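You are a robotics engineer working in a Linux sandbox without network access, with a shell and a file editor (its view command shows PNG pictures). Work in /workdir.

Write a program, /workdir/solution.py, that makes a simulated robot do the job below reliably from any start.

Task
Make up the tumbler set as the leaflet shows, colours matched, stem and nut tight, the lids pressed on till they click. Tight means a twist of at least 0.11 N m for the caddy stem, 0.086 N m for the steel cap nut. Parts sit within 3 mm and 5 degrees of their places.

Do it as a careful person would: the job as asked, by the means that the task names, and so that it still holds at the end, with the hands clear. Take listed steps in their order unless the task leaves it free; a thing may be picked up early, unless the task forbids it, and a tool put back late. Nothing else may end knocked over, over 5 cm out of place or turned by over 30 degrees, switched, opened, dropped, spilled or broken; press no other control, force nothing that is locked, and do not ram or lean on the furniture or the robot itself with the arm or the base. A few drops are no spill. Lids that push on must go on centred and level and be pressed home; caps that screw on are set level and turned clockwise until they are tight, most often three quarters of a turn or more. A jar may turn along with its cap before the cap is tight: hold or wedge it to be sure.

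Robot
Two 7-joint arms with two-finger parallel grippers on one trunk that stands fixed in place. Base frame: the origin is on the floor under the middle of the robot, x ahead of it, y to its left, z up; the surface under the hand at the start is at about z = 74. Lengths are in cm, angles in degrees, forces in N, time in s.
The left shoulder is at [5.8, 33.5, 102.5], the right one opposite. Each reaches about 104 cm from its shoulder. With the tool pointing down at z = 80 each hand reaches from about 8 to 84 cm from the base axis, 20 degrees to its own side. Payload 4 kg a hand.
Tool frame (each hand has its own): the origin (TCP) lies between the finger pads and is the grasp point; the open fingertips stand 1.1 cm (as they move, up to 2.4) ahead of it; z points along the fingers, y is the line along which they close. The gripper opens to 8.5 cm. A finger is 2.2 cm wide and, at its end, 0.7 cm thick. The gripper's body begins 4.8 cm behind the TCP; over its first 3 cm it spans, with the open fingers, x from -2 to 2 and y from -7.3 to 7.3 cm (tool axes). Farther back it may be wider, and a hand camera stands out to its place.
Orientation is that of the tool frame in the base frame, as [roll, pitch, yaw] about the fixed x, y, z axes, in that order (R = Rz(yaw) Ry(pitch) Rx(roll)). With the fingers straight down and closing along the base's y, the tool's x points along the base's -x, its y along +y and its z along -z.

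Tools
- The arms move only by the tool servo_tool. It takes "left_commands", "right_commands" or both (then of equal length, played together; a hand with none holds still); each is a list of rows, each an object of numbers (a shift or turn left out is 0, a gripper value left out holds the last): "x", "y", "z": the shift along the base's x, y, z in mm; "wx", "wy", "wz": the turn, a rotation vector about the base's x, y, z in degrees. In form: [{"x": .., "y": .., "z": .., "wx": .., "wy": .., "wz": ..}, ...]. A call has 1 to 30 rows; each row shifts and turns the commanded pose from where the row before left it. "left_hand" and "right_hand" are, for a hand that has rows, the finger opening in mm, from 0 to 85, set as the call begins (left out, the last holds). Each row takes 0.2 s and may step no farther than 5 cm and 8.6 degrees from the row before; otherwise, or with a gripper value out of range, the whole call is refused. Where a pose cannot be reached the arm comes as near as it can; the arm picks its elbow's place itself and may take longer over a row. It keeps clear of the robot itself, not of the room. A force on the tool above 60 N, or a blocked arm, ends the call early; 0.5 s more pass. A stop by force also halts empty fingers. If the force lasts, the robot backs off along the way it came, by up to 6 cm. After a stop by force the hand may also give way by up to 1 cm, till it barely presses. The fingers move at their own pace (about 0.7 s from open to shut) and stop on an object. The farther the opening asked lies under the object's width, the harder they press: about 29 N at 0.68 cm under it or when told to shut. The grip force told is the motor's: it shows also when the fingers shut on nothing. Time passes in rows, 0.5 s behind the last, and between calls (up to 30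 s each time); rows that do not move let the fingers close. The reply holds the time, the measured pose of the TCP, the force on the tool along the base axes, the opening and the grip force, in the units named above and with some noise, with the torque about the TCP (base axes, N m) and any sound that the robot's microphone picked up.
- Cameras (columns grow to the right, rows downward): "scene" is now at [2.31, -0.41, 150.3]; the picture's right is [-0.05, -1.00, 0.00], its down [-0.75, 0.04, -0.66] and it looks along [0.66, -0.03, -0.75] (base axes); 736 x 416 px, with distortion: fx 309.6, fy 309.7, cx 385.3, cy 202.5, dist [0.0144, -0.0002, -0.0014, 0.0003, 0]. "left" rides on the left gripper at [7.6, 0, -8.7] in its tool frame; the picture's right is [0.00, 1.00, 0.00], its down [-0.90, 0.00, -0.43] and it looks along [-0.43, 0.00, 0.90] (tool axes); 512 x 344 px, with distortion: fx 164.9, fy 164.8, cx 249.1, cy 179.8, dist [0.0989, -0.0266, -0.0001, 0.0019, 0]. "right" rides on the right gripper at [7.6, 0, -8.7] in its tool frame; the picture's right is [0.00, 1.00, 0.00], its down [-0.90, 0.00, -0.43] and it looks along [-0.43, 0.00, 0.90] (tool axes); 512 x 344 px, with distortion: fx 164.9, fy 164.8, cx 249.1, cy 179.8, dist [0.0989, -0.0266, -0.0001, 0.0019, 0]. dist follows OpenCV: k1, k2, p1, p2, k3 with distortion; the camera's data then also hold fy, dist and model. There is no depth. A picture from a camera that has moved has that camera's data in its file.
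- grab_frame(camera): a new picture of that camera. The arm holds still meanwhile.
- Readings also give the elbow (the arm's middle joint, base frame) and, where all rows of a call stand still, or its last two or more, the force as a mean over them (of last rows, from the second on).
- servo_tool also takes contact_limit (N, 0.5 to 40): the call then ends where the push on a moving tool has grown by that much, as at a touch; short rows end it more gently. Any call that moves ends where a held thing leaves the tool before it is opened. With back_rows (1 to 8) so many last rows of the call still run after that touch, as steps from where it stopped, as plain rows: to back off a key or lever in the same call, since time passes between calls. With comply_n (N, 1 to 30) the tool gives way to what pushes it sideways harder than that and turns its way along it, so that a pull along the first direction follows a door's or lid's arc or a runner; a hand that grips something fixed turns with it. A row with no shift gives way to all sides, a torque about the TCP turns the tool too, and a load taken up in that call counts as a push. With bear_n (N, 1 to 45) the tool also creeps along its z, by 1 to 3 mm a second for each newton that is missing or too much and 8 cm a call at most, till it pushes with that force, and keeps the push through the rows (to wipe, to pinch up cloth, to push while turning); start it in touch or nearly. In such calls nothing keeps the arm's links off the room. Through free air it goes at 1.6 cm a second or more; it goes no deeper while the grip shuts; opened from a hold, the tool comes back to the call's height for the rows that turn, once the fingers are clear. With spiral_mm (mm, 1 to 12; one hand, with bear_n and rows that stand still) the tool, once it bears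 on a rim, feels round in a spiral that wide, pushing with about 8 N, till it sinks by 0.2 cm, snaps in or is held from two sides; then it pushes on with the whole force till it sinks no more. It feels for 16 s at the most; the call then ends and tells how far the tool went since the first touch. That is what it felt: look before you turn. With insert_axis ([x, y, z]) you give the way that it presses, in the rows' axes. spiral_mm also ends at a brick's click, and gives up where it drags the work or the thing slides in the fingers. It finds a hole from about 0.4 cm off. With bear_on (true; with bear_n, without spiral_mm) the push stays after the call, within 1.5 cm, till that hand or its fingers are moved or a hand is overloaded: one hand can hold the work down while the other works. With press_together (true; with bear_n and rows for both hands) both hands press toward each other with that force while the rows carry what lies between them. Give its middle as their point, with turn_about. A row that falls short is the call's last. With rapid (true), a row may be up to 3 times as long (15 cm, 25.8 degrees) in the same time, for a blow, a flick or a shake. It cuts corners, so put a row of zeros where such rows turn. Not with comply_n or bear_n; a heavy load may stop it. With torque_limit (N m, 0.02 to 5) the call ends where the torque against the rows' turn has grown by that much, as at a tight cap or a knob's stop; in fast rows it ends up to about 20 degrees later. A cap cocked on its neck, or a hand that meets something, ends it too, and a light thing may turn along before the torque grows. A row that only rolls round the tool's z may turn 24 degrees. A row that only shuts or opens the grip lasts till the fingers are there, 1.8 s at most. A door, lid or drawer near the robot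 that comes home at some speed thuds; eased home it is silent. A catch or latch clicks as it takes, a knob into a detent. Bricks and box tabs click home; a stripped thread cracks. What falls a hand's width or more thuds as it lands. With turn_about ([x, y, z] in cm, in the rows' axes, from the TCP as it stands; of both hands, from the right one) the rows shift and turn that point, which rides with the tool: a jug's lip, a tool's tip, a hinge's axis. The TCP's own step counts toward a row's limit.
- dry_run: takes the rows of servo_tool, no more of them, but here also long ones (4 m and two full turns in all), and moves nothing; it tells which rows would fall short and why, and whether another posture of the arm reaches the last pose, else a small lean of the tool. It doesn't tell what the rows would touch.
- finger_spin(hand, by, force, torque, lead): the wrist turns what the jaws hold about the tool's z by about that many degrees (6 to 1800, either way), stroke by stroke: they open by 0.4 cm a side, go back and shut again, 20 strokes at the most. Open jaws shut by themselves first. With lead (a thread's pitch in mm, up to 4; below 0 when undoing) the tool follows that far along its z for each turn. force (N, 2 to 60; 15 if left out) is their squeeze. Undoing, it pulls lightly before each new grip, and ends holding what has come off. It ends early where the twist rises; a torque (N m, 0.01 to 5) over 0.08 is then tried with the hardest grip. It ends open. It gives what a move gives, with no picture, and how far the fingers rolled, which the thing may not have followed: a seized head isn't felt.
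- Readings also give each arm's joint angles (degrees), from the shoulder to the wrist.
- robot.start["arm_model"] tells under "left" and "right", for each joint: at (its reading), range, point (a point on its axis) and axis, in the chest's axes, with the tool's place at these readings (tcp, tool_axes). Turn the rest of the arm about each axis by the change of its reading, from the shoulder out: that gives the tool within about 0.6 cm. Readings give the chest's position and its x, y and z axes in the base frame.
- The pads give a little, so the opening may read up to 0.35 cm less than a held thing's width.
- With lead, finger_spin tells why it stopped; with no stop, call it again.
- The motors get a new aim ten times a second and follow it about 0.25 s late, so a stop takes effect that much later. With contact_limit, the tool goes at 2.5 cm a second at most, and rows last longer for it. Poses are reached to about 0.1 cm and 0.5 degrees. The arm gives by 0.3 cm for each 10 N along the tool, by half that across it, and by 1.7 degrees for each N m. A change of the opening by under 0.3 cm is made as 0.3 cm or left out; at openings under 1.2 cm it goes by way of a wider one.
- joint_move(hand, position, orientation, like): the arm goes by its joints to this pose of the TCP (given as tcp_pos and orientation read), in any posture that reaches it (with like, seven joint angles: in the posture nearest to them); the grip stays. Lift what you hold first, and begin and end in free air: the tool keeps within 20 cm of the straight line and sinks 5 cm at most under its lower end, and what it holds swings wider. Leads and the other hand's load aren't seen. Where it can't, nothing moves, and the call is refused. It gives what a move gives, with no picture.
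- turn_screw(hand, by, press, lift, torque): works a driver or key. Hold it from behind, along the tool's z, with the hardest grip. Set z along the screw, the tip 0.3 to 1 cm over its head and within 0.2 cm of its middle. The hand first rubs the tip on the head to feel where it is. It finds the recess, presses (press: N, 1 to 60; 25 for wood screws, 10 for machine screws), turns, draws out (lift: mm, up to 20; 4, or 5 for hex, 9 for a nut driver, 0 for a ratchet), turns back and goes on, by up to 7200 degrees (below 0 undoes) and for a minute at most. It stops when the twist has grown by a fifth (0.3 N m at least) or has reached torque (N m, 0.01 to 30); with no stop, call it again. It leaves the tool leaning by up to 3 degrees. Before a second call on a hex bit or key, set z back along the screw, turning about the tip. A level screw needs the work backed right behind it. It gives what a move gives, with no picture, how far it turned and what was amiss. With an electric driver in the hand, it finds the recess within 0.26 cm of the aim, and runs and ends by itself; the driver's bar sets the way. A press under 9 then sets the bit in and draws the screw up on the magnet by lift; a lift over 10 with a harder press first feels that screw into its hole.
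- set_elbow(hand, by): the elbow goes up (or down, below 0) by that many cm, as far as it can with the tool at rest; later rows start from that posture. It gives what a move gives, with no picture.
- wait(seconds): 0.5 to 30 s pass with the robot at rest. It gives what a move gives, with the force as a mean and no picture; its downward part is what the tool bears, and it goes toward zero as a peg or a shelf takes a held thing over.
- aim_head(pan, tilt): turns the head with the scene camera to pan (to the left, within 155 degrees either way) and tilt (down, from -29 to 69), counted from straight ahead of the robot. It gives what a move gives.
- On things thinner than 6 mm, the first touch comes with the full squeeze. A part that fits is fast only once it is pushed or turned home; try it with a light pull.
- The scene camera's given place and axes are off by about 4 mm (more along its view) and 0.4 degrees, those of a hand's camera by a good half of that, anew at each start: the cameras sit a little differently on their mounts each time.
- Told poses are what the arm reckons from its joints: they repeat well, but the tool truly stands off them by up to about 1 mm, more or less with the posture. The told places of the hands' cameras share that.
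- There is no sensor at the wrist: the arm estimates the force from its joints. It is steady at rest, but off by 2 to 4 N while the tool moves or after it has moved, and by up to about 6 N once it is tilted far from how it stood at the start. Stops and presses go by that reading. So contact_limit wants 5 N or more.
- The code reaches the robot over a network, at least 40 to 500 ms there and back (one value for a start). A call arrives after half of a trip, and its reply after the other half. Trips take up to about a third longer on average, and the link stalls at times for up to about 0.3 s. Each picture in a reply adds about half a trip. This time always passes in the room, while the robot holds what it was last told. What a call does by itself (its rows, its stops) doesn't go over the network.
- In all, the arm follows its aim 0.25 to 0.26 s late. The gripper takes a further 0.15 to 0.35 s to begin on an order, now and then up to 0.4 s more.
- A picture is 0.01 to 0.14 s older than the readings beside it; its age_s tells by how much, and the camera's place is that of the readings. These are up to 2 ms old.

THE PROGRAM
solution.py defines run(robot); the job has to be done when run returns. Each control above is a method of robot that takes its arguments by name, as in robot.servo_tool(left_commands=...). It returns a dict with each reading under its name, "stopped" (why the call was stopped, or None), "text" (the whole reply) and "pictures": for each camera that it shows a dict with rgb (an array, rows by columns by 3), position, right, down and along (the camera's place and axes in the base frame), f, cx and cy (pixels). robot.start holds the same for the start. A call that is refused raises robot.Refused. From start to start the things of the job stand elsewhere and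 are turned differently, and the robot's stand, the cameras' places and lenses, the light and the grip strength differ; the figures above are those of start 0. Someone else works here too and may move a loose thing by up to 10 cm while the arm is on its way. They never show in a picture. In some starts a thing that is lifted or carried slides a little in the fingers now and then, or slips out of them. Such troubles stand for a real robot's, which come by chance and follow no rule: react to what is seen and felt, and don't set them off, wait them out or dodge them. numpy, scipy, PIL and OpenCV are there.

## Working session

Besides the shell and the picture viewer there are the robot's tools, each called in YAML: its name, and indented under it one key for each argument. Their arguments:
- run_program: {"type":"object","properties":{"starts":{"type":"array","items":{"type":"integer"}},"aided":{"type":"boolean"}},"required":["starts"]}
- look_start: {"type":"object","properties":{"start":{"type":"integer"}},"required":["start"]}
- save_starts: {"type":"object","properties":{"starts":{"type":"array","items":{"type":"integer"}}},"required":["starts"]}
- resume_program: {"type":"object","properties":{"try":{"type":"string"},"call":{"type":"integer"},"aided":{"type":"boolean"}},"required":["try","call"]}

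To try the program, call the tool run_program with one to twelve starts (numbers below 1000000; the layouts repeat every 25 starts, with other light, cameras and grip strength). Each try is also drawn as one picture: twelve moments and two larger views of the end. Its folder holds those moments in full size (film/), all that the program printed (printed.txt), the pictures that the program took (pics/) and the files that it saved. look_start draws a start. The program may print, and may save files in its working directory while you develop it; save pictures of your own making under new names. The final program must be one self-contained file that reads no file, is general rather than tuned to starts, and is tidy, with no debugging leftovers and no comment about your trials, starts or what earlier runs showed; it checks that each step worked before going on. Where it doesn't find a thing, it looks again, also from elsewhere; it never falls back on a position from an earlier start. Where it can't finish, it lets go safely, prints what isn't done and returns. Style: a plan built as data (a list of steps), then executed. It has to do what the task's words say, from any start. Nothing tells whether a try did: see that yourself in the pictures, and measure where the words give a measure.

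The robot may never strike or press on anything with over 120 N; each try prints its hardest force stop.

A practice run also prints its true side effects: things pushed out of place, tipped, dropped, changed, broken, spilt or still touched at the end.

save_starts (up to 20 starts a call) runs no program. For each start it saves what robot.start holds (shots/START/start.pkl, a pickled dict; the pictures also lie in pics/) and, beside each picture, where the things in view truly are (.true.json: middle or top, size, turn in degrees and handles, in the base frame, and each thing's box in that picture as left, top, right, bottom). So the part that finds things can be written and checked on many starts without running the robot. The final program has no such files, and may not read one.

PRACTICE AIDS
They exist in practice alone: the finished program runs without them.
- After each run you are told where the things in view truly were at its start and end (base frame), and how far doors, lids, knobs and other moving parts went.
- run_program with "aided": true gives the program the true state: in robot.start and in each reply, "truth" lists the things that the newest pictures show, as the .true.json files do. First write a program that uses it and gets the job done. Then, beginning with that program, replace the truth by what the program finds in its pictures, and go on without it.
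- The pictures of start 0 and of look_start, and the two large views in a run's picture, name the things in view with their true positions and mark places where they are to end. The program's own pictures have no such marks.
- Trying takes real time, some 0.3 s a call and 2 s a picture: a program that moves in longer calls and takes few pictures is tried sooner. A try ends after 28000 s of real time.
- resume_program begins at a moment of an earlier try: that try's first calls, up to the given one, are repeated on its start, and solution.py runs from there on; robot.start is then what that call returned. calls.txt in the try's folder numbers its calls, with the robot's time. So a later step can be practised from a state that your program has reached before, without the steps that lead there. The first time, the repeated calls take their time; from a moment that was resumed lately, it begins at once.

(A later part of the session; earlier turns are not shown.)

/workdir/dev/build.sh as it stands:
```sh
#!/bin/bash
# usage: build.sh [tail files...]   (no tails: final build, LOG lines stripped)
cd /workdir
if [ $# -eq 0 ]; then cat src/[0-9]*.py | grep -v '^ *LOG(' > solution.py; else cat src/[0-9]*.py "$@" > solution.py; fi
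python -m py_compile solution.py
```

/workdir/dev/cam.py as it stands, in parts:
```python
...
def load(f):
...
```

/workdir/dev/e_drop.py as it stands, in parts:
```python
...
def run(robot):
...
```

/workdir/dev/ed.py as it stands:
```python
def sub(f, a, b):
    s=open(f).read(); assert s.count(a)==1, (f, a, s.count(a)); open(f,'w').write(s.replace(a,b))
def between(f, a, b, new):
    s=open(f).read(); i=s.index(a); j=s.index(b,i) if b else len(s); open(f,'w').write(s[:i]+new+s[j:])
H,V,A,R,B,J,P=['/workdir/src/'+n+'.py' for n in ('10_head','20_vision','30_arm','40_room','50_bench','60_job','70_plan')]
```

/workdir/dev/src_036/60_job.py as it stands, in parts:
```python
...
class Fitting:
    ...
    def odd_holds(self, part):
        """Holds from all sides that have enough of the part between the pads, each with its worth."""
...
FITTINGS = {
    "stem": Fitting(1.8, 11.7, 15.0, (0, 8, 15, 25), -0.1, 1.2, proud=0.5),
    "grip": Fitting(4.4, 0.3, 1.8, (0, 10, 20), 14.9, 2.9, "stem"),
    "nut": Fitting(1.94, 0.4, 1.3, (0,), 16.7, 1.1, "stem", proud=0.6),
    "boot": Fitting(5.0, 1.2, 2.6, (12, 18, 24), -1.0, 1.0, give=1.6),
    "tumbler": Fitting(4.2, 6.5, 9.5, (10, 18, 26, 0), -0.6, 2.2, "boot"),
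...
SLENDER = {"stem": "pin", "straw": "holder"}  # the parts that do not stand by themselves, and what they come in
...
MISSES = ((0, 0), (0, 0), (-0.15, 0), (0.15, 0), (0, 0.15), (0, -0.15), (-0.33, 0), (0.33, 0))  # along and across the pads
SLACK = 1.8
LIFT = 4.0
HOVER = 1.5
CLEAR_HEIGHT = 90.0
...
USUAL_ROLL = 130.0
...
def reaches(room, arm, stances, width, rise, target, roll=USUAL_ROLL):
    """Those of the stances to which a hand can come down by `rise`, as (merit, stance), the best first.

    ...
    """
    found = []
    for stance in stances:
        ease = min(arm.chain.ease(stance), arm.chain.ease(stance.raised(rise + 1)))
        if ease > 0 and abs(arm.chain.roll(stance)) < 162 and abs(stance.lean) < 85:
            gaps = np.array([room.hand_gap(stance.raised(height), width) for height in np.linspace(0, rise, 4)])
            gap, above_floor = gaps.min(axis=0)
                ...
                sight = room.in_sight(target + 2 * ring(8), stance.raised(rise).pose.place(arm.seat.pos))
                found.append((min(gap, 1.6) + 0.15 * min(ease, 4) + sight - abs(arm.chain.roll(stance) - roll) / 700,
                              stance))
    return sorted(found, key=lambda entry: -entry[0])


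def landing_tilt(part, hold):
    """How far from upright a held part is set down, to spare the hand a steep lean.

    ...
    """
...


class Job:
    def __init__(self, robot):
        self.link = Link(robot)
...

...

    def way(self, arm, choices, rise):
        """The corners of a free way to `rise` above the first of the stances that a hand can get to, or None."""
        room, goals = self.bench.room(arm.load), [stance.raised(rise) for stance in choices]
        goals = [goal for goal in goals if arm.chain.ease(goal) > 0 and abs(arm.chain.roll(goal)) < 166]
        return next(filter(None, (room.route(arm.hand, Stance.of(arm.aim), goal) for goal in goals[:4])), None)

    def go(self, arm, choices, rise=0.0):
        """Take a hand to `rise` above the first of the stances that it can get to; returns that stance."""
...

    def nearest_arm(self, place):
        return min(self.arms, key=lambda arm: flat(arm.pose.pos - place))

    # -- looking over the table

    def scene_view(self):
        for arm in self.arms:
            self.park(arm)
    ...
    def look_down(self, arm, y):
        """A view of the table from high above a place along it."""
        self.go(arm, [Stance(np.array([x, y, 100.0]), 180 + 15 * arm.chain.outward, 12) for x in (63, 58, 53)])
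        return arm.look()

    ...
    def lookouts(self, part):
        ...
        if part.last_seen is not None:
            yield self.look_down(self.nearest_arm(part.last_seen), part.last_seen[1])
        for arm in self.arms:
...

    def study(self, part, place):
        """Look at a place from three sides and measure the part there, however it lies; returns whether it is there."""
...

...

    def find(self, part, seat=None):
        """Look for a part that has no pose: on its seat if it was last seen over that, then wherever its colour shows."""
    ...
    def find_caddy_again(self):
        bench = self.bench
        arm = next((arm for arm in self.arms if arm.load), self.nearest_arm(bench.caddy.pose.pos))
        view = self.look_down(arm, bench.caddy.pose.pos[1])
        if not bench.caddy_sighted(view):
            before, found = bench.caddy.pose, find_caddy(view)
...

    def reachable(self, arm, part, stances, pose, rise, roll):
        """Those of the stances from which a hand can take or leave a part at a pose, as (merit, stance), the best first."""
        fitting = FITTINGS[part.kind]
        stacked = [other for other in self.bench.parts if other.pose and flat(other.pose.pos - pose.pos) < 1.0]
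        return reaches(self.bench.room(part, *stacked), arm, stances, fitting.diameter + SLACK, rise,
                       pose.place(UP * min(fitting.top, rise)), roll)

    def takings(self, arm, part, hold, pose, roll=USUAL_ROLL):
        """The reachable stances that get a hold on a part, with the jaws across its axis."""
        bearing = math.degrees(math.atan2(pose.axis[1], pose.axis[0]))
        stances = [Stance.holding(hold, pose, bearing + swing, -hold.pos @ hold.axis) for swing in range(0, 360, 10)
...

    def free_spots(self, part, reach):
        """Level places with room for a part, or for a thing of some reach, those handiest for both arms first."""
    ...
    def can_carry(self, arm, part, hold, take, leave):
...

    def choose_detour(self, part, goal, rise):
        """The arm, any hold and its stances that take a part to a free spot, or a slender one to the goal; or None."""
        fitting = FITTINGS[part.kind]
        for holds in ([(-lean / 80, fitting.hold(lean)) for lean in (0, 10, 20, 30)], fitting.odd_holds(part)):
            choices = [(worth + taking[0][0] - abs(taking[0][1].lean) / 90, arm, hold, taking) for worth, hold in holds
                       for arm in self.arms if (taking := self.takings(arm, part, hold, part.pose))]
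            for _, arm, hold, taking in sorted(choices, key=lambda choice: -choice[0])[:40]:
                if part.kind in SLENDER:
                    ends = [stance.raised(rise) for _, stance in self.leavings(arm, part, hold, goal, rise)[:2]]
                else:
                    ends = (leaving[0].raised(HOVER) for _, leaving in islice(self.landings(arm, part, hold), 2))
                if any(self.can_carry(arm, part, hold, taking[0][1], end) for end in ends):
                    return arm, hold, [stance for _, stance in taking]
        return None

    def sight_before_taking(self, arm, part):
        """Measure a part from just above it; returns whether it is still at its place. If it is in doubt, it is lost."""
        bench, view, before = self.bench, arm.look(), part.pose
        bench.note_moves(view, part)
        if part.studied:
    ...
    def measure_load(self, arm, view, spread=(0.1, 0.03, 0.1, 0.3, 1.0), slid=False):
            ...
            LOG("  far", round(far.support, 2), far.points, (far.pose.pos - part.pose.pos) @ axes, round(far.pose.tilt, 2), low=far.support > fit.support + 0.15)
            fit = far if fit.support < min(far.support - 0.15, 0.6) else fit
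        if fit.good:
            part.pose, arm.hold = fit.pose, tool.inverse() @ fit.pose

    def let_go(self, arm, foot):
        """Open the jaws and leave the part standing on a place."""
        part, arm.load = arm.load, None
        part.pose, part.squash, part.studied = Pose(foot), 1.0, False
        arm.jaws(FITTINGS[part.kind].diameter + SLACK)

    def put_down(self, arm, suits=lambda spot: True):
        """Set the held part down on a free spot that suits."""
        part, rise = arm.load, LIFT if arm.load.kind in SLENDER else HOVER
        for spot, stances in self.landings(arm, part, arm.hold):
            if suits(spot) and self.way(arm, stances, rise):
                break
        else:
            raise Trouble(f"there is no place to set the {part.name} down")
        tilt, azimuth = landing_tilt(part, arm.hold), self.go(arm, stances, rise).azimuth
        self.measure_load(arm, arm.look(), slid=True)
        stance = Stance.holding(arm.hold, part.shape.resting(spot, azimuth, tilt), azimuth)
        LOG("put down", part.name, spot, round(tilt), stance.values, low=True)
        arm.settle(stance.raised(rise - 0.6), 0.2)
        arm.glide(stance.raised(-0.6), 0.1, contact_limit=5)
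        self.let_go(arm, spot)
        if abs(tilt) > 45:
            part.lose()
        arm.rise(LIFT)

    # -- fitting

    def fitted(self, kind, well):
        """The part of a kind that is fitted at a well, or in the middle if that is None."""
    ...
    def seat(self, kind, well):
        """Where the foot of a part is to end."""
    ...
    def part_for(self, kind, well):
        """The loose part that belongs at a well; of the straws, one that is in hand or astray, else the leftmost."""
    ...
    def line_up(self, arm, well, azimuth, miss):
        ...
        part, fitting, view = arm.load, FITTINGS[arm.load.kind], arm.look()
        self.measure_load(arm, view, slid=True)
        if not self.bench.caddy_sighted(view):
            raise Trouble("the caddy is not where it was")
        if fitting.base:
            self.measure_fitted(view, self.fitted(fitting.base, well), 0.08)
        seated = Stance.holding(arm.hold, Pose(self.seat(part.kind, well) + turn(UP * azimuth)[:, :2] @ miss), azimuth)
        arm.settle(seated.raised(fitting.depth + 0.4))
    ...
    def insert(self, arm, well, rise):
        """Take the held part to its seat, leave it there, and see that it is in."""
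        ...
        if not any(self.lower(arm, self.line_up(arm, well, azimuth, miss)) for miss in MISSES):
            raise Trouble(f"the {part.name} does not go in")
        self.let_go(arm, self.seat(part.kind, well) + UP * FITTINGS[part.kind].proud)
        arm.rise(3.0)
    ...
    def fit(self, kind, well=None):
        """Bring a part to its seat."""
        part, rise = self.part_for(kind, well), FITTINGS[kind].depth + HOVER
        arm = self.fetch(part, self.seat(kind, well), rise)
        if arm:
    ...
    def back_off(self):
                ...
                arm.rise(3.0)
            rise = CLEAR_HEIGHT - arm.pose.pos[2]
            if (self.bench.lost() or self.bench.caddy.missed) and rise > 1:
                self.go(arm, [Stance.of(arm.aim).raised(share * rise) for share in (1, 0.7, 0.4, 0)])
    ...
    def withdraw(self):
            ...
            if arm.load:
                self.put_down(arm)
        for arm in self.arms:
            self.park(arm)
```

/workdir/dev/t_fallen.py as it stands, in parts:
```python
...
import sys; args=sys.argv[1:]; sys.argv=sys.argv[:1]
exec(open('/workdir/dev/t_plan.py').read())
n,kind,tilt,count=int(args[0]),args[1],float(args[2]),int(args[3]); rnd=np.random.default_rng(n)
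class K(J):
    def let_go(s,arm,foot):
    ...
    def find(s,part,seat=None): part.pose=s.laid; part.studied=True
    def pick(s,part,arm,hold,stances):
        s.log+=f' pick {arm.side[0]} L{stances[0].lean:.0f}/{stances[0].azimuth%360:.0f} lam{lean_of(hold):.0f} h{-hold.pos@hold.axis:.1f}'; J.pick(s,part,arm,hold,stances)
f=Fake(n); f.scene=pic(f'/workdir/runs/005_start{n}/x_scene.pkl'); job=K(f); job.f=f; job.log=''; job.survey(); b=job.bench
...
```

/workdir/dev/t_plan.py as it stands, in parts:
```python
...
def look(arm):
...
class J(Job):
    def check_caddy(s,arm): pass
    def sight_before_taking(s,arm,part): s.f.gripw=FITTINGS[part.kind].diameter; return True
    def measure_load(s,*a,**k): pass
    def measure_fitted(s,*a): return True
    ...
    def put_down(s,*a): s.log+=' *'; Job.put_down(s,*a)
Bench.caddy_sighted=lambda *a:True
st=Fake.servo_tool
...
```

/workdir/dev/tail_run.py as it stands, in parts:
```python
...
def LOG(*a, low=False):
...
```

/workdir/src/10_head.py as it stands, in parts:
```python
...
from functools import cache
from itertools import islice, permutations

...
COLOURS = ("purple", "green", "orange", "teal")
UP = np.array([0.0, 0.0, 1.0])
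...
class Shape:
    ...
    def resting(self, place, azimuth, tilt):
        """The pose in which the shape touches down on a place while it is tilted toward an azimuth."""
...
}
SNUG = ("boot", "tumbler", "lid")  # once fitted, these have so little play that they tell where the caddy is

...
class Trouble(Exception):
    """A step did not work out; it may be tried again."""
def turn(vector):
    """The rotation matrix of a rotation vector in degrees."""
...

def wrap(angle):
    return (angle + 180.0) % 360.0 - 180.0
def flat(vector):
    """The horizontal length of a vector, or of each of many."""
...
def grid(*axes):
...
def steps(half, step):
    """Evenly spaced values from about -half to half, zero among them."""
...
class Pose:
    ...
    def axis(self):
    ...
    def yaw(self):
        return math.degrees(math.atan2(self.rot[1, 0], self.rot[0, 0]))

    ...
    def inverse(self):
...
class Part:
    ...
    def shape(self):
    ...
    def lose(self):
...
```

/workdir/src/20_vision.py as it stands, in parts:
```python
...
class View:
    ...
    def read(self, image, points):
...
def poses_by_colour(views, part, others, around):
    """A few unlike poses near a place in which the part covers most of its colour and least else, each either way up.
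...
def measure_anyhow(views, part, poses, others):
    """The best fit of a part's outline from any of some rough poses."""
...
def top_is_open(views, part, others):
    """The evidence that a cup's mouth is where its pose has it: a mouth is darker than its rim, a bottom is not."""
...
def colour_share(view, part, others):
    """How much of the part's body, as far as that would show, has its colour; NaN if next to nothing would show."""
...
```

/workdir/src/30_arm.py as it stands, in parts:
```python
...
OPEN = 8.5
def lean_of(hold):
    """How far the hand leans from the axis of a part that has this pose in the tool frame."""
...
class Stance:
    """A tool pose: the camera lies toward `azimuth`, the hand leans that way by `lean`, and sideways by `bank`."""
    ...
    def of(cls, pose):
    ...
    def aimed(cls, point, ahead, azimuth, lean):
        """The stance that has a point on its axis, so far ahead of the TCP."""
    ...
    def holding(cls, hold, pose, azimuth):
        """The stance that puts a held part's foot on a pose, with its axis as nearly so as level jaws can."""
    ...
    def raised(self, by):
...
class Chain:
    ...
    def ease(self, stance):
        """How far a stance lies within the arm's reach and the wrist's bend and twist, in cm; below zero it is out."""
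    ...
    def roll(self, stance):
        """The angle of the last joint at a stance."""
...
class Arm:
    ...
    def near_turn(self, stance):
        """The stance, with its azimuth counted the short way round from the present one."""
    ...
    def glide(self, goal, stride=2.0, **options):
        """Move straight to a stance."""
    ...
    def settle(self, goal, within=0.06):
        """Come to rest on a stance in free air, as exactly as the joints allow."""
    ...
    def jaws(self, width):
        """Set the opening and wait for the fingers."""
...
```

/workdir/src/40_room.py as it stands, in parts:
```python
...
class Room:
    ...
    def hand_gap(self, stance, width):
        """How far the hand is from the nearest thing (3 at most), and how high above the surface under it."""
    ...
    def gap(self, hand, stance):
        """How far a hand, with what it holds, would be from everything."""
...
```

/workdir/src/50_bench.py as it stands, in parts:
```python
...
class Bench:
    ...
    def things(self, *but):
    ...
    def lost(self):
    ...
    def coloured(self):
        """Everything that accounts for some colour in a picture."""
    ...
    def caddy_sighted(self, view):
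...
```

```bash
cd /workdir && cat > /tmp/p2.py <<'EOF'
import sys; sys.path.insert(0,'/workdir/dev')
from ed import *
sub(H,'from itertools import islice, permutations','from itertools import chain, islice, permutations') if False else None
sub(H,'''def wrap(angle):''','''def bearing_of(vector):
    return math.degrees(math.atan2(vector[1], vector[0]))


def wrap(angle):''')
sub(H,'''        return math.degrees(math.atan2(self.rot[1, 0], self.rot[0, 0]))''','''        return bearing_of(self.rot[:, 0])''')
sub(J,'''SLACK = 1.8
''','''SLACK, TIGHT_SLACK = 1.8, 1.0
''')
sub(J,'''        if ease > 0 and abs(arm.chain.roll(stance)) < 162 and abs(stance.lean) < 85:
''','''        if ease > 0 and abs(arm.chain.roll(stance)) < 162 and abs(stance.lean) < 85 and abs(stance.bank) < 31:
''')
sub(J,'''                found.append((min(gap, 1.6) + 0.15 * min(ease, 4) + sight - abs(arm.chain.roll(stance) - roll) / 700,
                              stance))
''','''                strain = abs(arm.chain.roll(stance) - roll) / 700 + abs(stance.bank) / 30
                found.append((min(gap, 1.6) + 0.15 * min(ease, 4) + sight - strain, stance))
''')
between(J,'def landing_tilt','class Job:','''def opening(part):
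    """How wide the jaws come for a part: narrowly if it has been studied, since it may lie close to something."""
    return FITTINGS[part.kind].diameter + (TIGHT_SLACK if part.studied else SLACK)


def landing_tilt(part, hold, laid):
    """How far from upright a held part is set down to spare the hand a steep lean; None if the hold is unfit.

    Unless the part is to be `laid` on its side, it is little enough for it to drop onto its foot.
    """
    lean, (foot, _, _) = abs(lean_of(hold)), part.shape.sections[0]
    tipping = 0.0 if part.kind in SLENDER else math.degrees(math.atan2(foot, part.shape.height / 2))
    tilt = np.clip(lean - 32, 0, np.clip(lean - 60, 0.45 * tipping, 0.8 * tipping))
    if laid:
        tilt = np.clip(lean - 50, 75, 90)
    return None if lean - tilt > 80 or laid and (lean < 70 or not tipping) else -math.copysign(tilt, lean_of(hold))


''')
sub(J,'''        goals = [goal for goal in goals if arm.chain.ease(goal) > 0 and abs(arm.chain.roll(goal)) < 166]
''','''        goals = [goal for goal in goals
                 if arm.chain.ease(goal) > 0 and abs(arm.chain.roll(goal)) < 166 and room.gap(arm.hand, goal) > 0.05]
''')
sub(J,'''    def nearest_arm(self, place):
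''','''    def set_jaws(self, arm, widths, stance):
        """Set an empty hand to the first of some openings for which there is room, both here and at a stance."""
        room = self.bench.room()
        for width in widths:
            if all(min(room.hand_gap(at, width)) > 0.25 for at in (arm.stance, stance)):
                return arm.jaws(width)

    def nearest_arm(self, place):
''')
sub(J,'''        return min(self.arms, key=lambda arm: flat(arm.pose.pos - place))
''','''        return min(self.arms, key=lambda arm: flat(arm.pose.pos - place))

    def arm_for(self, place):
        """The arm that holds something, else the one on whose side a place is."""
        return min(self.arms, key=lambda arm: (not arm.load, flat(arm.chain.shoulder - place)))
''')
sub(J,'''        self.go(arm, [Stance(np.array([x, y, 100.0]), 180 + 15 * arm.chain.outward, 12) for x in (63, 58, 53)])
''','''        self.go(arm, [Stance(np.array([x, y + aside * arm.chain.outward, 100.0]), 180 + 15 * arm.chain.outward, 12)
                      for aside, x in grid([0, 8, 16], [63, 58, 53])])
''')
sub(J,'self.look_down(self.nearest_arm(part.last_seen), part.last_seen[1])','self.look_down(self.arm_for(part.last_seen), part.last_seen[1])')
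between(J,'    def study(self','    def find(self','''    def viewpoints(self, arm, place, azimuth, height):
        """Easy stances, about so high above a place, from which a hand sees it from about an azimuth; the best first."""
        stances = [Stance.aimed(place, (height + more) / math.cos(math.radians(lean)), azimuth + swing, lean)
                   for more, swing, lean in grid([0, 5, 10], steps(30, 15), steps(30, 15))]
        stances = [stance for stance in stances if arm.chain.ease(stance) > 1.5 and abs(arm.chain.roll(stance)) < 145]
        found = reaches(self.bench.room(), arm, stances, OPEN, 0, place)
        found.sort(key=lambda entry: entry[1].pos[2] / 15 + abs(entry[1].lean - 15) / 80 - entry[0])
        return [stance for _, stance in found]

    def look_round(self, place, height):
        """The arm that best gets round a place, and its views from up to three sides."""
        def sides_for(arm):
            sides = (self.viewpoints(arm, place, 180 + side * arm.chain.outward, height) for side in (0, 120, -120))
            return list(filter(None, sides))

        arm, sides = max(((arm, sides_for(arm)) for arm in self.arms),
                         key=lambda entry: len(entry[1]) - flat(entry[0].chain.shoulder - place) / 200)
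        views = []
        for choices in sides:
            self.go(arm, choices)
            if arm.width < OPEN - 0.3:
                arm.jaws(OPEN)
            views.append(arm.look())
        return arm, views

    def tell_ends(self, arm, part, views):
        """Make sure which end of a cup is open, if need be by looking along it, and put its pose right."""
        others = self.bench.things(part)
        for along in sorted((part.pose.axis, -part.pose.axis), key=lambda along: along[0]):
            if abs(top_is_open(views, part, others)) < 0.05:
                choices = self.viewpoints(arm, part.middle + along * part.shape.height / 2, bearing_of(along), 6)
                if choices:
                    self.go(arm, choices)
                    views.append(arm.look())
        LOG("   ends", round(top_is_open(views, part, others), 2), len(views), low=True)
        if top_is_open(views, part, others) < 0:
            part.pose = measure_anyhow(views, part, [part.flipped], others).pose

    def study(self, part, place):
        """Look at a place from several sides and measure the part there, however it lies; returns whether it is there."""
        bench = self.bench
        for _ in range(2):
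            arm, views = self.look_round(place, max(part.shape.height + 3, 8))
            if not views:
                return False
            poses = poses_by_colour(views, part, bench.coloured(), place) + [Pose(place)]
            fit = measure_anyhow(views, part, poses, bench.things())
            middle = fit.pose.place(UP * part.shape.height / 2)
            LOG("study", part.name, place, middle, fit.pose.axis, round(fit.support, 2), fit.points, len(views), low=True)
            if flat(middle - place) < 3.5 or not fit.good:
                break
            place = np.r_[middle[:2], place[2]]
        if not fit.good or fit.support < 0.55:
            return False
        part.pose, part.studied = fit.pose, True
        if part.kind in CUPS:
            self.tell_ends(arm, part, views)
        elif part.kind == "grip" and fit.pose.tilt > 90:
            part.pose = part.flipped
        return True

''')
sub(H,'''SNUG = (''','''CUPS = ("boot", "tumbler")
SNUG = (''')
sub(J,'''        arm = next((arm for arm in self.arms if arm.load), self.nearest_arm(bench.caddy.pose.pos))
        view = self.look_down(arm, bench.caddy.pose.pos[1])
''','''        view = self.look_down(self.arm_for(bench.caddy.pose.pos), bench.caddy.pose.pos[1])
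''')
between(J,'    def reachable(self','    def free_spots(self','''    def reachable(self, arm, part, stances, width, place, rise, roll):
        """Those of the stances at which a hand can take or leave a part on a place, as (merit, stance), the best first."""
        stacked = [other for other in self.bench.parts if other.pose and flat(other.pose.pos - place) < 1.0]
        return reaches(self.bench.room(part, *stacked), arm, stances, width, rise,
                       place + UP * min(FITTINGS[part.kind].top, rise), roll)

    def takings(self, arm, part, hold, pose, roll=USUAL_ROLL):
        """The reachable stances, all round its axis, that get a hold on a part at a pose."""
        level = turn(UP * bearing_of(pose.axis)) @ turn([0, pose.tilt, 0])
        stances = [Stance.of(Pose(pose.pos, level @ turn(UP * spin)) @ hold.inverse()) for spin in range(0, 360, 10)]
        return self.reachable(arm, part, stances, opening(replace(part, studied=part.studied and pose is part.pose)),
                              pose.pos, LIFT, roll)

    def leavings(self, arm, part, hold, place, rise, tilt=0.0, roll=USUAL_ROLL):
        """The reachable stances in which a held part touches down on a place."""
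        stances = [Stance.holding(hold, part.shape.resting(place, azimuth, tilt), azimuth) for azimuth in range(0, 360, 10)]
        return self.reachable(arm, part, stances, FITTINGS[part.kind].diameter + SLACK, place, rise, roll)

    def landings(self, arm, part, hold, laid):
        """The free spots on which a hand can set a part down, each with the part's tilt and the stances there.

        A part that is `laid` on its side does not point away from the robot, so that it can be stood up from there.
        """
        tilt = landing_tilt(part, hold, laid)
        spots = [] if tilt is None else self.free_spots(part, part.shape.height / 2 if laid else 0)
        for spot in spots[:20] + spots[20::6]:
            leaving = self.leavings(arm, part, hold, spot, LIFT if part.kind in SLENDER else HOVER, tilt)
            stances = [stance for _, stance in leaving if not laid or (stance.pose @ hold).axis[0] < 0.35]
            if len(stances) > 1:
                yield spot, tilt, stances

''')
between(J,'    def choose_detour(self','    def sight_before_taking','''    def choose_detour(self, part, goal, rise):
        """The arm, any hold and its stances that take a part to a free spot, or a slender one to the goal; or None."""
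        fitting = FITTINGS[part.kind]
        for holds in ([(-lean / 80, fitting.hold(lean)) for lean in (0, 10, 20, 30)], fitting.odd_holds(part)):
            choices = [(worth + taking[0][0] - abs(taking[0][1].lean) / 90, arm, hold, taking) for worth, hold in holds
                       for arm in self.arms if (taking := self.takings(arm, part, hold, part.pose))]
            choices.sort(key=lambda choice: -choice[0])
            for laid in (False, True):
                fit = [choice for choice in choices if landing_tilt(part, choice[2], laid) is not None]
                for _, arm, hold, taking in fit[:30]:
                    if part.kind in SLENDER:
                        ends = [stance.raised(rise) for _, stance in self.leavings(arm, part, hold, goal, rise)[:2]]
                    else:
                        ends = (stances[0].raised(HOVER) for *_, stances in islice(self.landings(arm, part, hold, laid), 2))
                    if any(self.can_carry(arm, part, hold, taking[0][1], end) for end in ends):
                        return arm, hold, [stance for _, stance in taking]
        return None

''')
sub(J,'''        fitting = FITTINGS[part.kind]
        arm.jaws(OPEN)
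        azimuth = self.go(arm, stances, LIFT).azimuth
        if not self.sight_before_taking(arm, part):
            return
        stance = Stance.holding(hold, part.pose, azimuth, -hold.pos @ hold.axis)
        arm.jaws(fitting.diameter + SLACK)
''','''        fitting, before = FITTINGS[part.kind], part.pose
        self.set_jaws(arm, (OPEN, opening(part)), stances[0].raised(LIFT))
        stance = self.go(arm, stances, LIFT)
        if not self.sight_before_taking(arm, part):
            return
        stance = arm.near_turn(Stance.of(part.pose @ before.inverse() @ stance.pose))
        arm.jaws(opening(part))
''')
sub(J,'''            fit = far if fit.support < min(far.support - 0.15, 0.6) else fit
''','''            fit = far if fit.support < 0.6 and far.support > 0.75 and far.points >= 60 else fit
''')
between(J,'    def put_down(self','    # -- fitting','''    def put_down(self, arm, suits=lambda spot: True):
        """Set the held part down on a free spot that suits: upright if it can be, else on its side."""
        part, rise = arm.load, LIFT if arm.load.kind in SLENDER else HOVER
        for spot, tilt, stances in (landing for laid in (False, True) for landing in self.landings(arm, part, arm.hold, laid)):
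            if suits(spot) and self.way(arm, stances, rise):
                break
        else:
            raise Trouble(f"there is no place to set the {part.name} down")
        azimuth = self.go(arm, stances, rise).azimuth
        self.measure_load(arm, arm.look(), slid=True)
        stance = Stance.holding(arm.hold, part.shape.resting(spot, azimuth, tilt), azimuth)
        LOG("put down", part.name, spot, round(tilt), stance.values, low=True)
        arm.settle(stance.raised(rise), 0.15)
        arm.glide(stance.raised(-0.8), 0.1, contact_limit=5)
        part.pose = arm.pose @ arm.hold
        self.let_go(arm, np.r_[part.pose.pos[:2], spot[2]] if abs(tilt) < 30 else None)
        arm.rise(LIFT)

''')
between(J,'    def let_go(self','    def put_down(self','''    def let_go(self, arm, foot):
        """Open the jaws and leave the part standing on a place; without one, it has to be found again."""
        part, arm.load = arm.load, None
        part.lose()
        if foot is not None:
            part.pose = Pose(foot)
        arm.jaws(FITTINGS[part.kind].diameter + SLACK)

''')
sub(J,'''        self.measure_load(arm, view, slid=True)
        if not self.bench.caddy_sighted(view):
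            raise Trouble("the caddy is not where it was")
        if fitting.base:
            self.measure_fitted(view, self.fitted(fitting.base, well), 0.08)
''','''        base = fitting.base and self.fitted(fitting.base, well)
        self.measure_load(arm, view, slid=True)
        if fitting.base in CUPS and self.bench.knocked_out(view, base):
            raise Trouble(f"the {base.name} has left its seat")
        if not self.bench.caddy_sighted(view):
            raise Trouble("the caddy is not where it was")
        if base:
            self.measure_fitted(view, base, 0.08)
''')
sub(J,'''            raise Trouble(f"the {part.name} does not go in")
''','''            self.put_down(arm)
            raise Trouble(f"the {part.name} does not go in")
''')
sub(J,'''        """Bring a part to its seat."""
        part, rise = self.part_for(kind, well), FITTINGS[kind].depth + HOVER
''','''        """Bring a part to its seat; if the part that it goes into has been knocked out, that one first."""
        part, rise, base = self.part_for(kind, well), FITTINGS[kind].depth + HOVER, FITTINGS[kind].base
        if base and not self.fitted(base, well):
            self.fit(base, well)
''')
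sub(J,'''            rise = CLEAR_HEIGHT - arm.pose.pos[2]
''','''            roll = arm.read("joint angles")[6]
            unwound = replace(arm.stance, azimuth=arm.stance.azimuth + arm.chain.outward * math.copysign(30, roll))
            if abs(roll) > 168 and self.bench.room(arm.load).gap(arm.hand, unwound) > 1.0:
                arm.glide(unwound)
            rise = CLEAR_HEIGHT - arm.pose.pos[2]
''')
open(B,'a').write('''
    def knocked_out(self, view, part):
        """Whether a fitted part's colour is gone from its seat while the caddy is in its place; if so it is lost."""
        share = colour_share(view, part, self.things(part))
        LOG("base", part.name, round(share, 2), low=not share > 0.6)
        if not share < 0.3:
            return False
        pose = part.pose
        self.caddy.parts.remove(part)
        part.lose()
        if self.caddy_sighted(view):
            return True
        part.pose = pose
        self.caddy.parts.append(part)
        return False
''')
EOF
python /tmp/p2.py && sed -i 's/    def let_go(s,arm,foot):\n//' dev/t_fallen.py && bash dev/build.sh dev/tail_run.py && export OMP_NUM_THREADS=1 && sed -i 's/^Bench.caddy_sighted=lambda \*a:True/Bench.caddy_sighted=lambda *a:True; Bench.knocked_out=lambda *a:False/' dev/t_plan.py && (python dev/t_plan.py 1 4 7 > /tmp/o1 2>&1 & python dev/t_plan.py 2 9 12 > /tmp/o2 2>&1; wait; cat /tmp/o1 /tmp/o2)
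```

```text
1  ws:r15/220 bg:r-0/190 sn:r-0/180 pb:l24/60 gb:r24/280 ob:r24/230 tb:l18/130 pt:l18/50 * gt:l0/170 gt:r18/300 ot:l18/210 tt:l18/150 pl:r-0/80 gl:r15/310 ol:r15/190 tl:r8/130 ss:l40/70 ss:r20/280 ss:r20/200 ss:r20/170 calls 394 clock 891 cpu 77 routes 107 48s failed 0
4  ws:r8/170 bg:r0/190 sn:r0/100 pb:l24/50 gb:r24/280 ob:l24/200 tb:l24/160 pt:l18/60 * gt:l0/170 gt:r18/300 ot:l18/210 tt:l18/150 pl:l22/60 gl:r8/310 ol:r15/230 tl:r8/130 ss:r-10/40 ss:r20/280 ss:r20/200 ss:r20/170 calls 381 clock 854 cpu 78 routes 104 52s failed 0
7  ws:r15/220 bg:r-0/160 sn:r-0/170 pb:r24/100 gb:r24/280 ob:l24/180 tb:l24/170 pt:l26/80 gt:r26/270 ot:l18/210 tt:l18/140 pl:r8/50 gl:r8/310 ol:r15/180 tl:r8/130 ss:r10/210 ss:r20/290 ss:r20/200 ss:r20/170 calls 369 clock 827 cpu 63 routes 98 44s failed 0
2  ws:r8/180 bg:r-0/180 * sn:r20/240 sn:l0/270 pb:l24/60 gb:r12/20 ob:l24/240 tb:l24/130 pt:l18/60 gt:r18/300 ot:l18/210 tt:l18/140 pl:r8/80 gl:r8/310 ol:r15/230 tl:r8/130 ss:r-10/40 ss:r20/280 ss:r20/190 ss:r20/170 calls 386 clock 866 cpu 78 routes 105 51s failed 0
9  ws:r8/180 bg:r-0/140 * sn:r20/240 sn:r-0/110 pb:l24/50 gb:r24/280 ob:l18/230 tb:l24/140 pt:l18/60 * gt:l0/170 gt:r18/300 ot:l18/210 tt:l18/140 pl:r-0/190 gl:r22/270 ol:r15/260 tl:r8/130 ss:l40/70 ss:r20/280 ss:r20/200 ss:r20/170 calls 414 clock 942 cpu 80 routes 112 52s failed 0
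12  ws:r15/220 bg:r-0/140 sn:r0/340 pb:l24/50 gb:r24/280 ob:l24/200 tb:l24/130 pt:l18/50 * gt:l-0/170 gt:r18/310 ot:l18/210 tt:l18/150 pl:r-0/190 gl:r15/310 ol:r15/270 tl:r8/140 ss:l40/70 ss:r20/280 ss:r20/200 ss:r20/170 calls 399 clock 907 cpu 66 routes 107 42s failed 0
```

```bash
cd /workdir && export OMP_NUM_THREADS=1 && sed -i 's/L{stances\[0\].lean:.0f}\//L{stances[0].lean:.0f}b{stances[0].bank:.0f}\//' dev/t_fallen.py && (timeout 550 python dev/t_fallen.py 3 tumbler 90 16 > /tmp/o1 2>&1 & (timeout 280 python dev/t_fallen.py 5 boot 180 4; timeout 270 python dev/t_fallen.py 6 lid 180 4) > /tmp/o2 2>&1; wait; cat /tmp/o1 /tmp/o2 | cut -c1-250)
```

```text
teal tumbler [55. 20. 75.] [-0.9 -0.5  0. ]  pick r L40b-0/210 lam-50 h6.1 * t11 tt:r-39/100 pick l L18b-0/150 lam18 h8.9 t0 tt:l18/140 cpu 13
purple tumbler [ 56. -36.  75.] [ 1.  -0.2  0. ]  pick r L-20b0/170 lam70 h5.8 * t11 pt:r59/160 pick l L18b-0/50 lam18 h8.9 t0 pt:l18/50 cpu 11
teal tumbler [57. 26. 75.] [-0.9 -0.5  0. ]  pick r L40b-0/211 lam-50 h6.1 * t11 tt:r-39/100 pick l L18b-0/150 lam18 h8.9 t0 tt:l18/140 cpu 13
green tumbler [61. 18. 75.] [1.  0.2 0. ]  pick l L0b0/191 lam90 h7.5 * t19 gt:l71/90 pick r L18b-0/280 lam18 h8.9 t0 gt:r18/300 cpu 16
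green tumbler [ 58. -30.  75.] [-0.5 -0.8  0. ]  pick r L-60b0/58 lam30 h9.0 t0 gt:r30/300 cpu 7
orange tumbler [ 72. -22.  75.] [-0.7 -0.7  0. ]  pick r L-30b0/47 lam60 h8.0 * t11 ot:r49/200 pick r L18b-0/210 lam18 h8.9 t0 ot:r18/210 cpu 18
purple tumbler [70. -6. 74.] [ 0.1 -1.   0. ]  pick r L-30b0/93 lam60 h8.4 * t11 pt:r49/200 pick l L18b-0/50 lam18 h8.9 t0 pt:l18/50 cpu 22
green tumbler [ 64. -23.  75.] [0.4 0.9 0. ]  pick r L10b-0/65 lam-80 h5.7 * t19 gt:r-61/340 pick r L18b-0/290 lam18 h8.9 t0 gt:r18/300 cpu 14
purple tumbler [54. 23. 75.] [0.5 0.9 0. ]  pick l L-30b0/241 lam60 h6.0 * t11 pt:l49/210 pick l L18b-0/50 lam18 h8.9 t0 pt:l18/50 cpu 11
orange tumbler [73.  7. 74.] [-0.8 -0.6  0. ]  pick l L-10b0/38 lam80 h5.7 * t19 ot:l61/210 pick r L18b-0/210 lam18 h8.9 t0 ot:r18/210 cpu 21
orange tumbler [69. 19. 75.] [0.9 0.3 0. ]  pick r L-20b30/19 lam-110 h4.8 * t75 ot:r-35/110 pick l L-57b0/290 lam18 h8.9 t0 ot:l18/210 cpu 13
teal tumbler [ 58. -30.  75.] [0.3 0.9 0. ]  pick r L30b-0/70 lam-60 h8.0 * t11 tt:r-49/20 pick l L18b-0/150 lam18 h8.9 t0 tt:l18/140 cpu 23
orange tumbler [ 67. -21.  75.] [-1.  -0.3  0. ]  pick r L-0b-0/196 lam-90 h5.5 * t19 ot:r-71/340 pick r L18b-0/210 lam18 h8.9 t0 ot:r18/210 cpu 19
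purple tumbler [ 59. -35.  75.] [-1.  -0.2  0. ]  pick r L30b-0/190 lam-60 h6.0 * t11 pt:r-49/10 pick l L18b-0/50 lam18 h8.9 t0 pt:l18/50 cpu 20
purple tumbler [63. 28. 75.] [-0.9 -0.4  0. ]  pick r L30b-0/203 lam-60 h8.0 * t11 pt:r-49/20 pick l L18b-0/50 lam18 h8.9 t0 pt:l18/50 cpu 10
purple tumbler [54. 29. 75.] [0. 1. 0.]  pick l L0b0/268 lam90 h7.5 * t19 pt:l71/100 pick l L18b-0/50 lam18 h8.9 t0 pt:l18/50 cpu 12
orange boot [ 71. -32.  75.] [-0. -0. -1.]  pick r L30b0/195 lam-150 h0.3 * t90 ob:r-60/70 pick r L-20b-0/70 lam-110 h1.0 * t50 ob:r-60/340 pick l L-26b0/160 lam24 h3.5 t0 ob:l24/180 cpu 26
teal boot [ 71. -35.  75.] [-0. -0. -1.]  pick r L30b0/195 lam-150 h0.3 * t90 tb:r-60/70 pick r L-20b-0/70 lam-110 h1.0 * t50 tb:r-60/340 pick l L-26b0/160 lam24 h3.5 t0 tb:l24/120 cpu 33
teal boot [57. 20. 75.] [-0.  0. -1.]  pick r L30b-0/234 lam-150 h0.3 * t90 tb:r-60/70 pick r L-20b-0/70 lam-110 h1.0 * t50 tb:r-60/340 pick l L-26b0/160 lam24 h3.5 t0 tb:l24/120 cpu 35
purple boot [ 55. -35.  75.] [ 0. -0. -1.]  pick r L20b0/196 lam-160 h0.2 * t90 pb:r-70/110 pick r L30b-0/110 lam-60 h1.7 * t28 pb:r-32/20 pick l L24b-0/40 lam24 h3.5 t0 pb:l24/60 cpu 44
green lid [74.  7. 74.] [-0. -0. -1.]  [neither hand can take the green lid] cpu 5
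orange lid [57. 10. 74.] [ 0.  0. -1.]  [neither hand can take the orange lid] cpu 10
orange lid [ 70. -37.  75.] [ 0. -0. -1.]  pick r L10b-0/180 lam10 h3.0 * t0 tl:r10/200 [neither hand can take the orange lid] cpu 26
purple lid [70. 17. 75.] [ 0.  0. -1.]  [neither hand can take the purple lid] cpu 4
```

```bash
cd /workdir && cat >> dev/tail_run.py <<'EOF'

_study = Job.study
def _logged_study(job, part, place):
    r = _study(job, part, place)
    for t in job.link.readings.get('truth') or []:
        if part.kind in t['name'] and (part.colour in t['name'] or part.colour not in COLOURS): LOG('   truth', t['centre'], t.get('tilt'), low=True)
    return r
Job.study = _logged_study
EOF
python - <<'EOF'
import sys; sys.path.insert(0,'/workdir/dev')
from ed import *
between('/workdir/dev/e_drop.py','_study = Job.study','def run(robot)','')
EOF
bash dev/build.sh dev/tail_run.py
```

```text
(no output)
```

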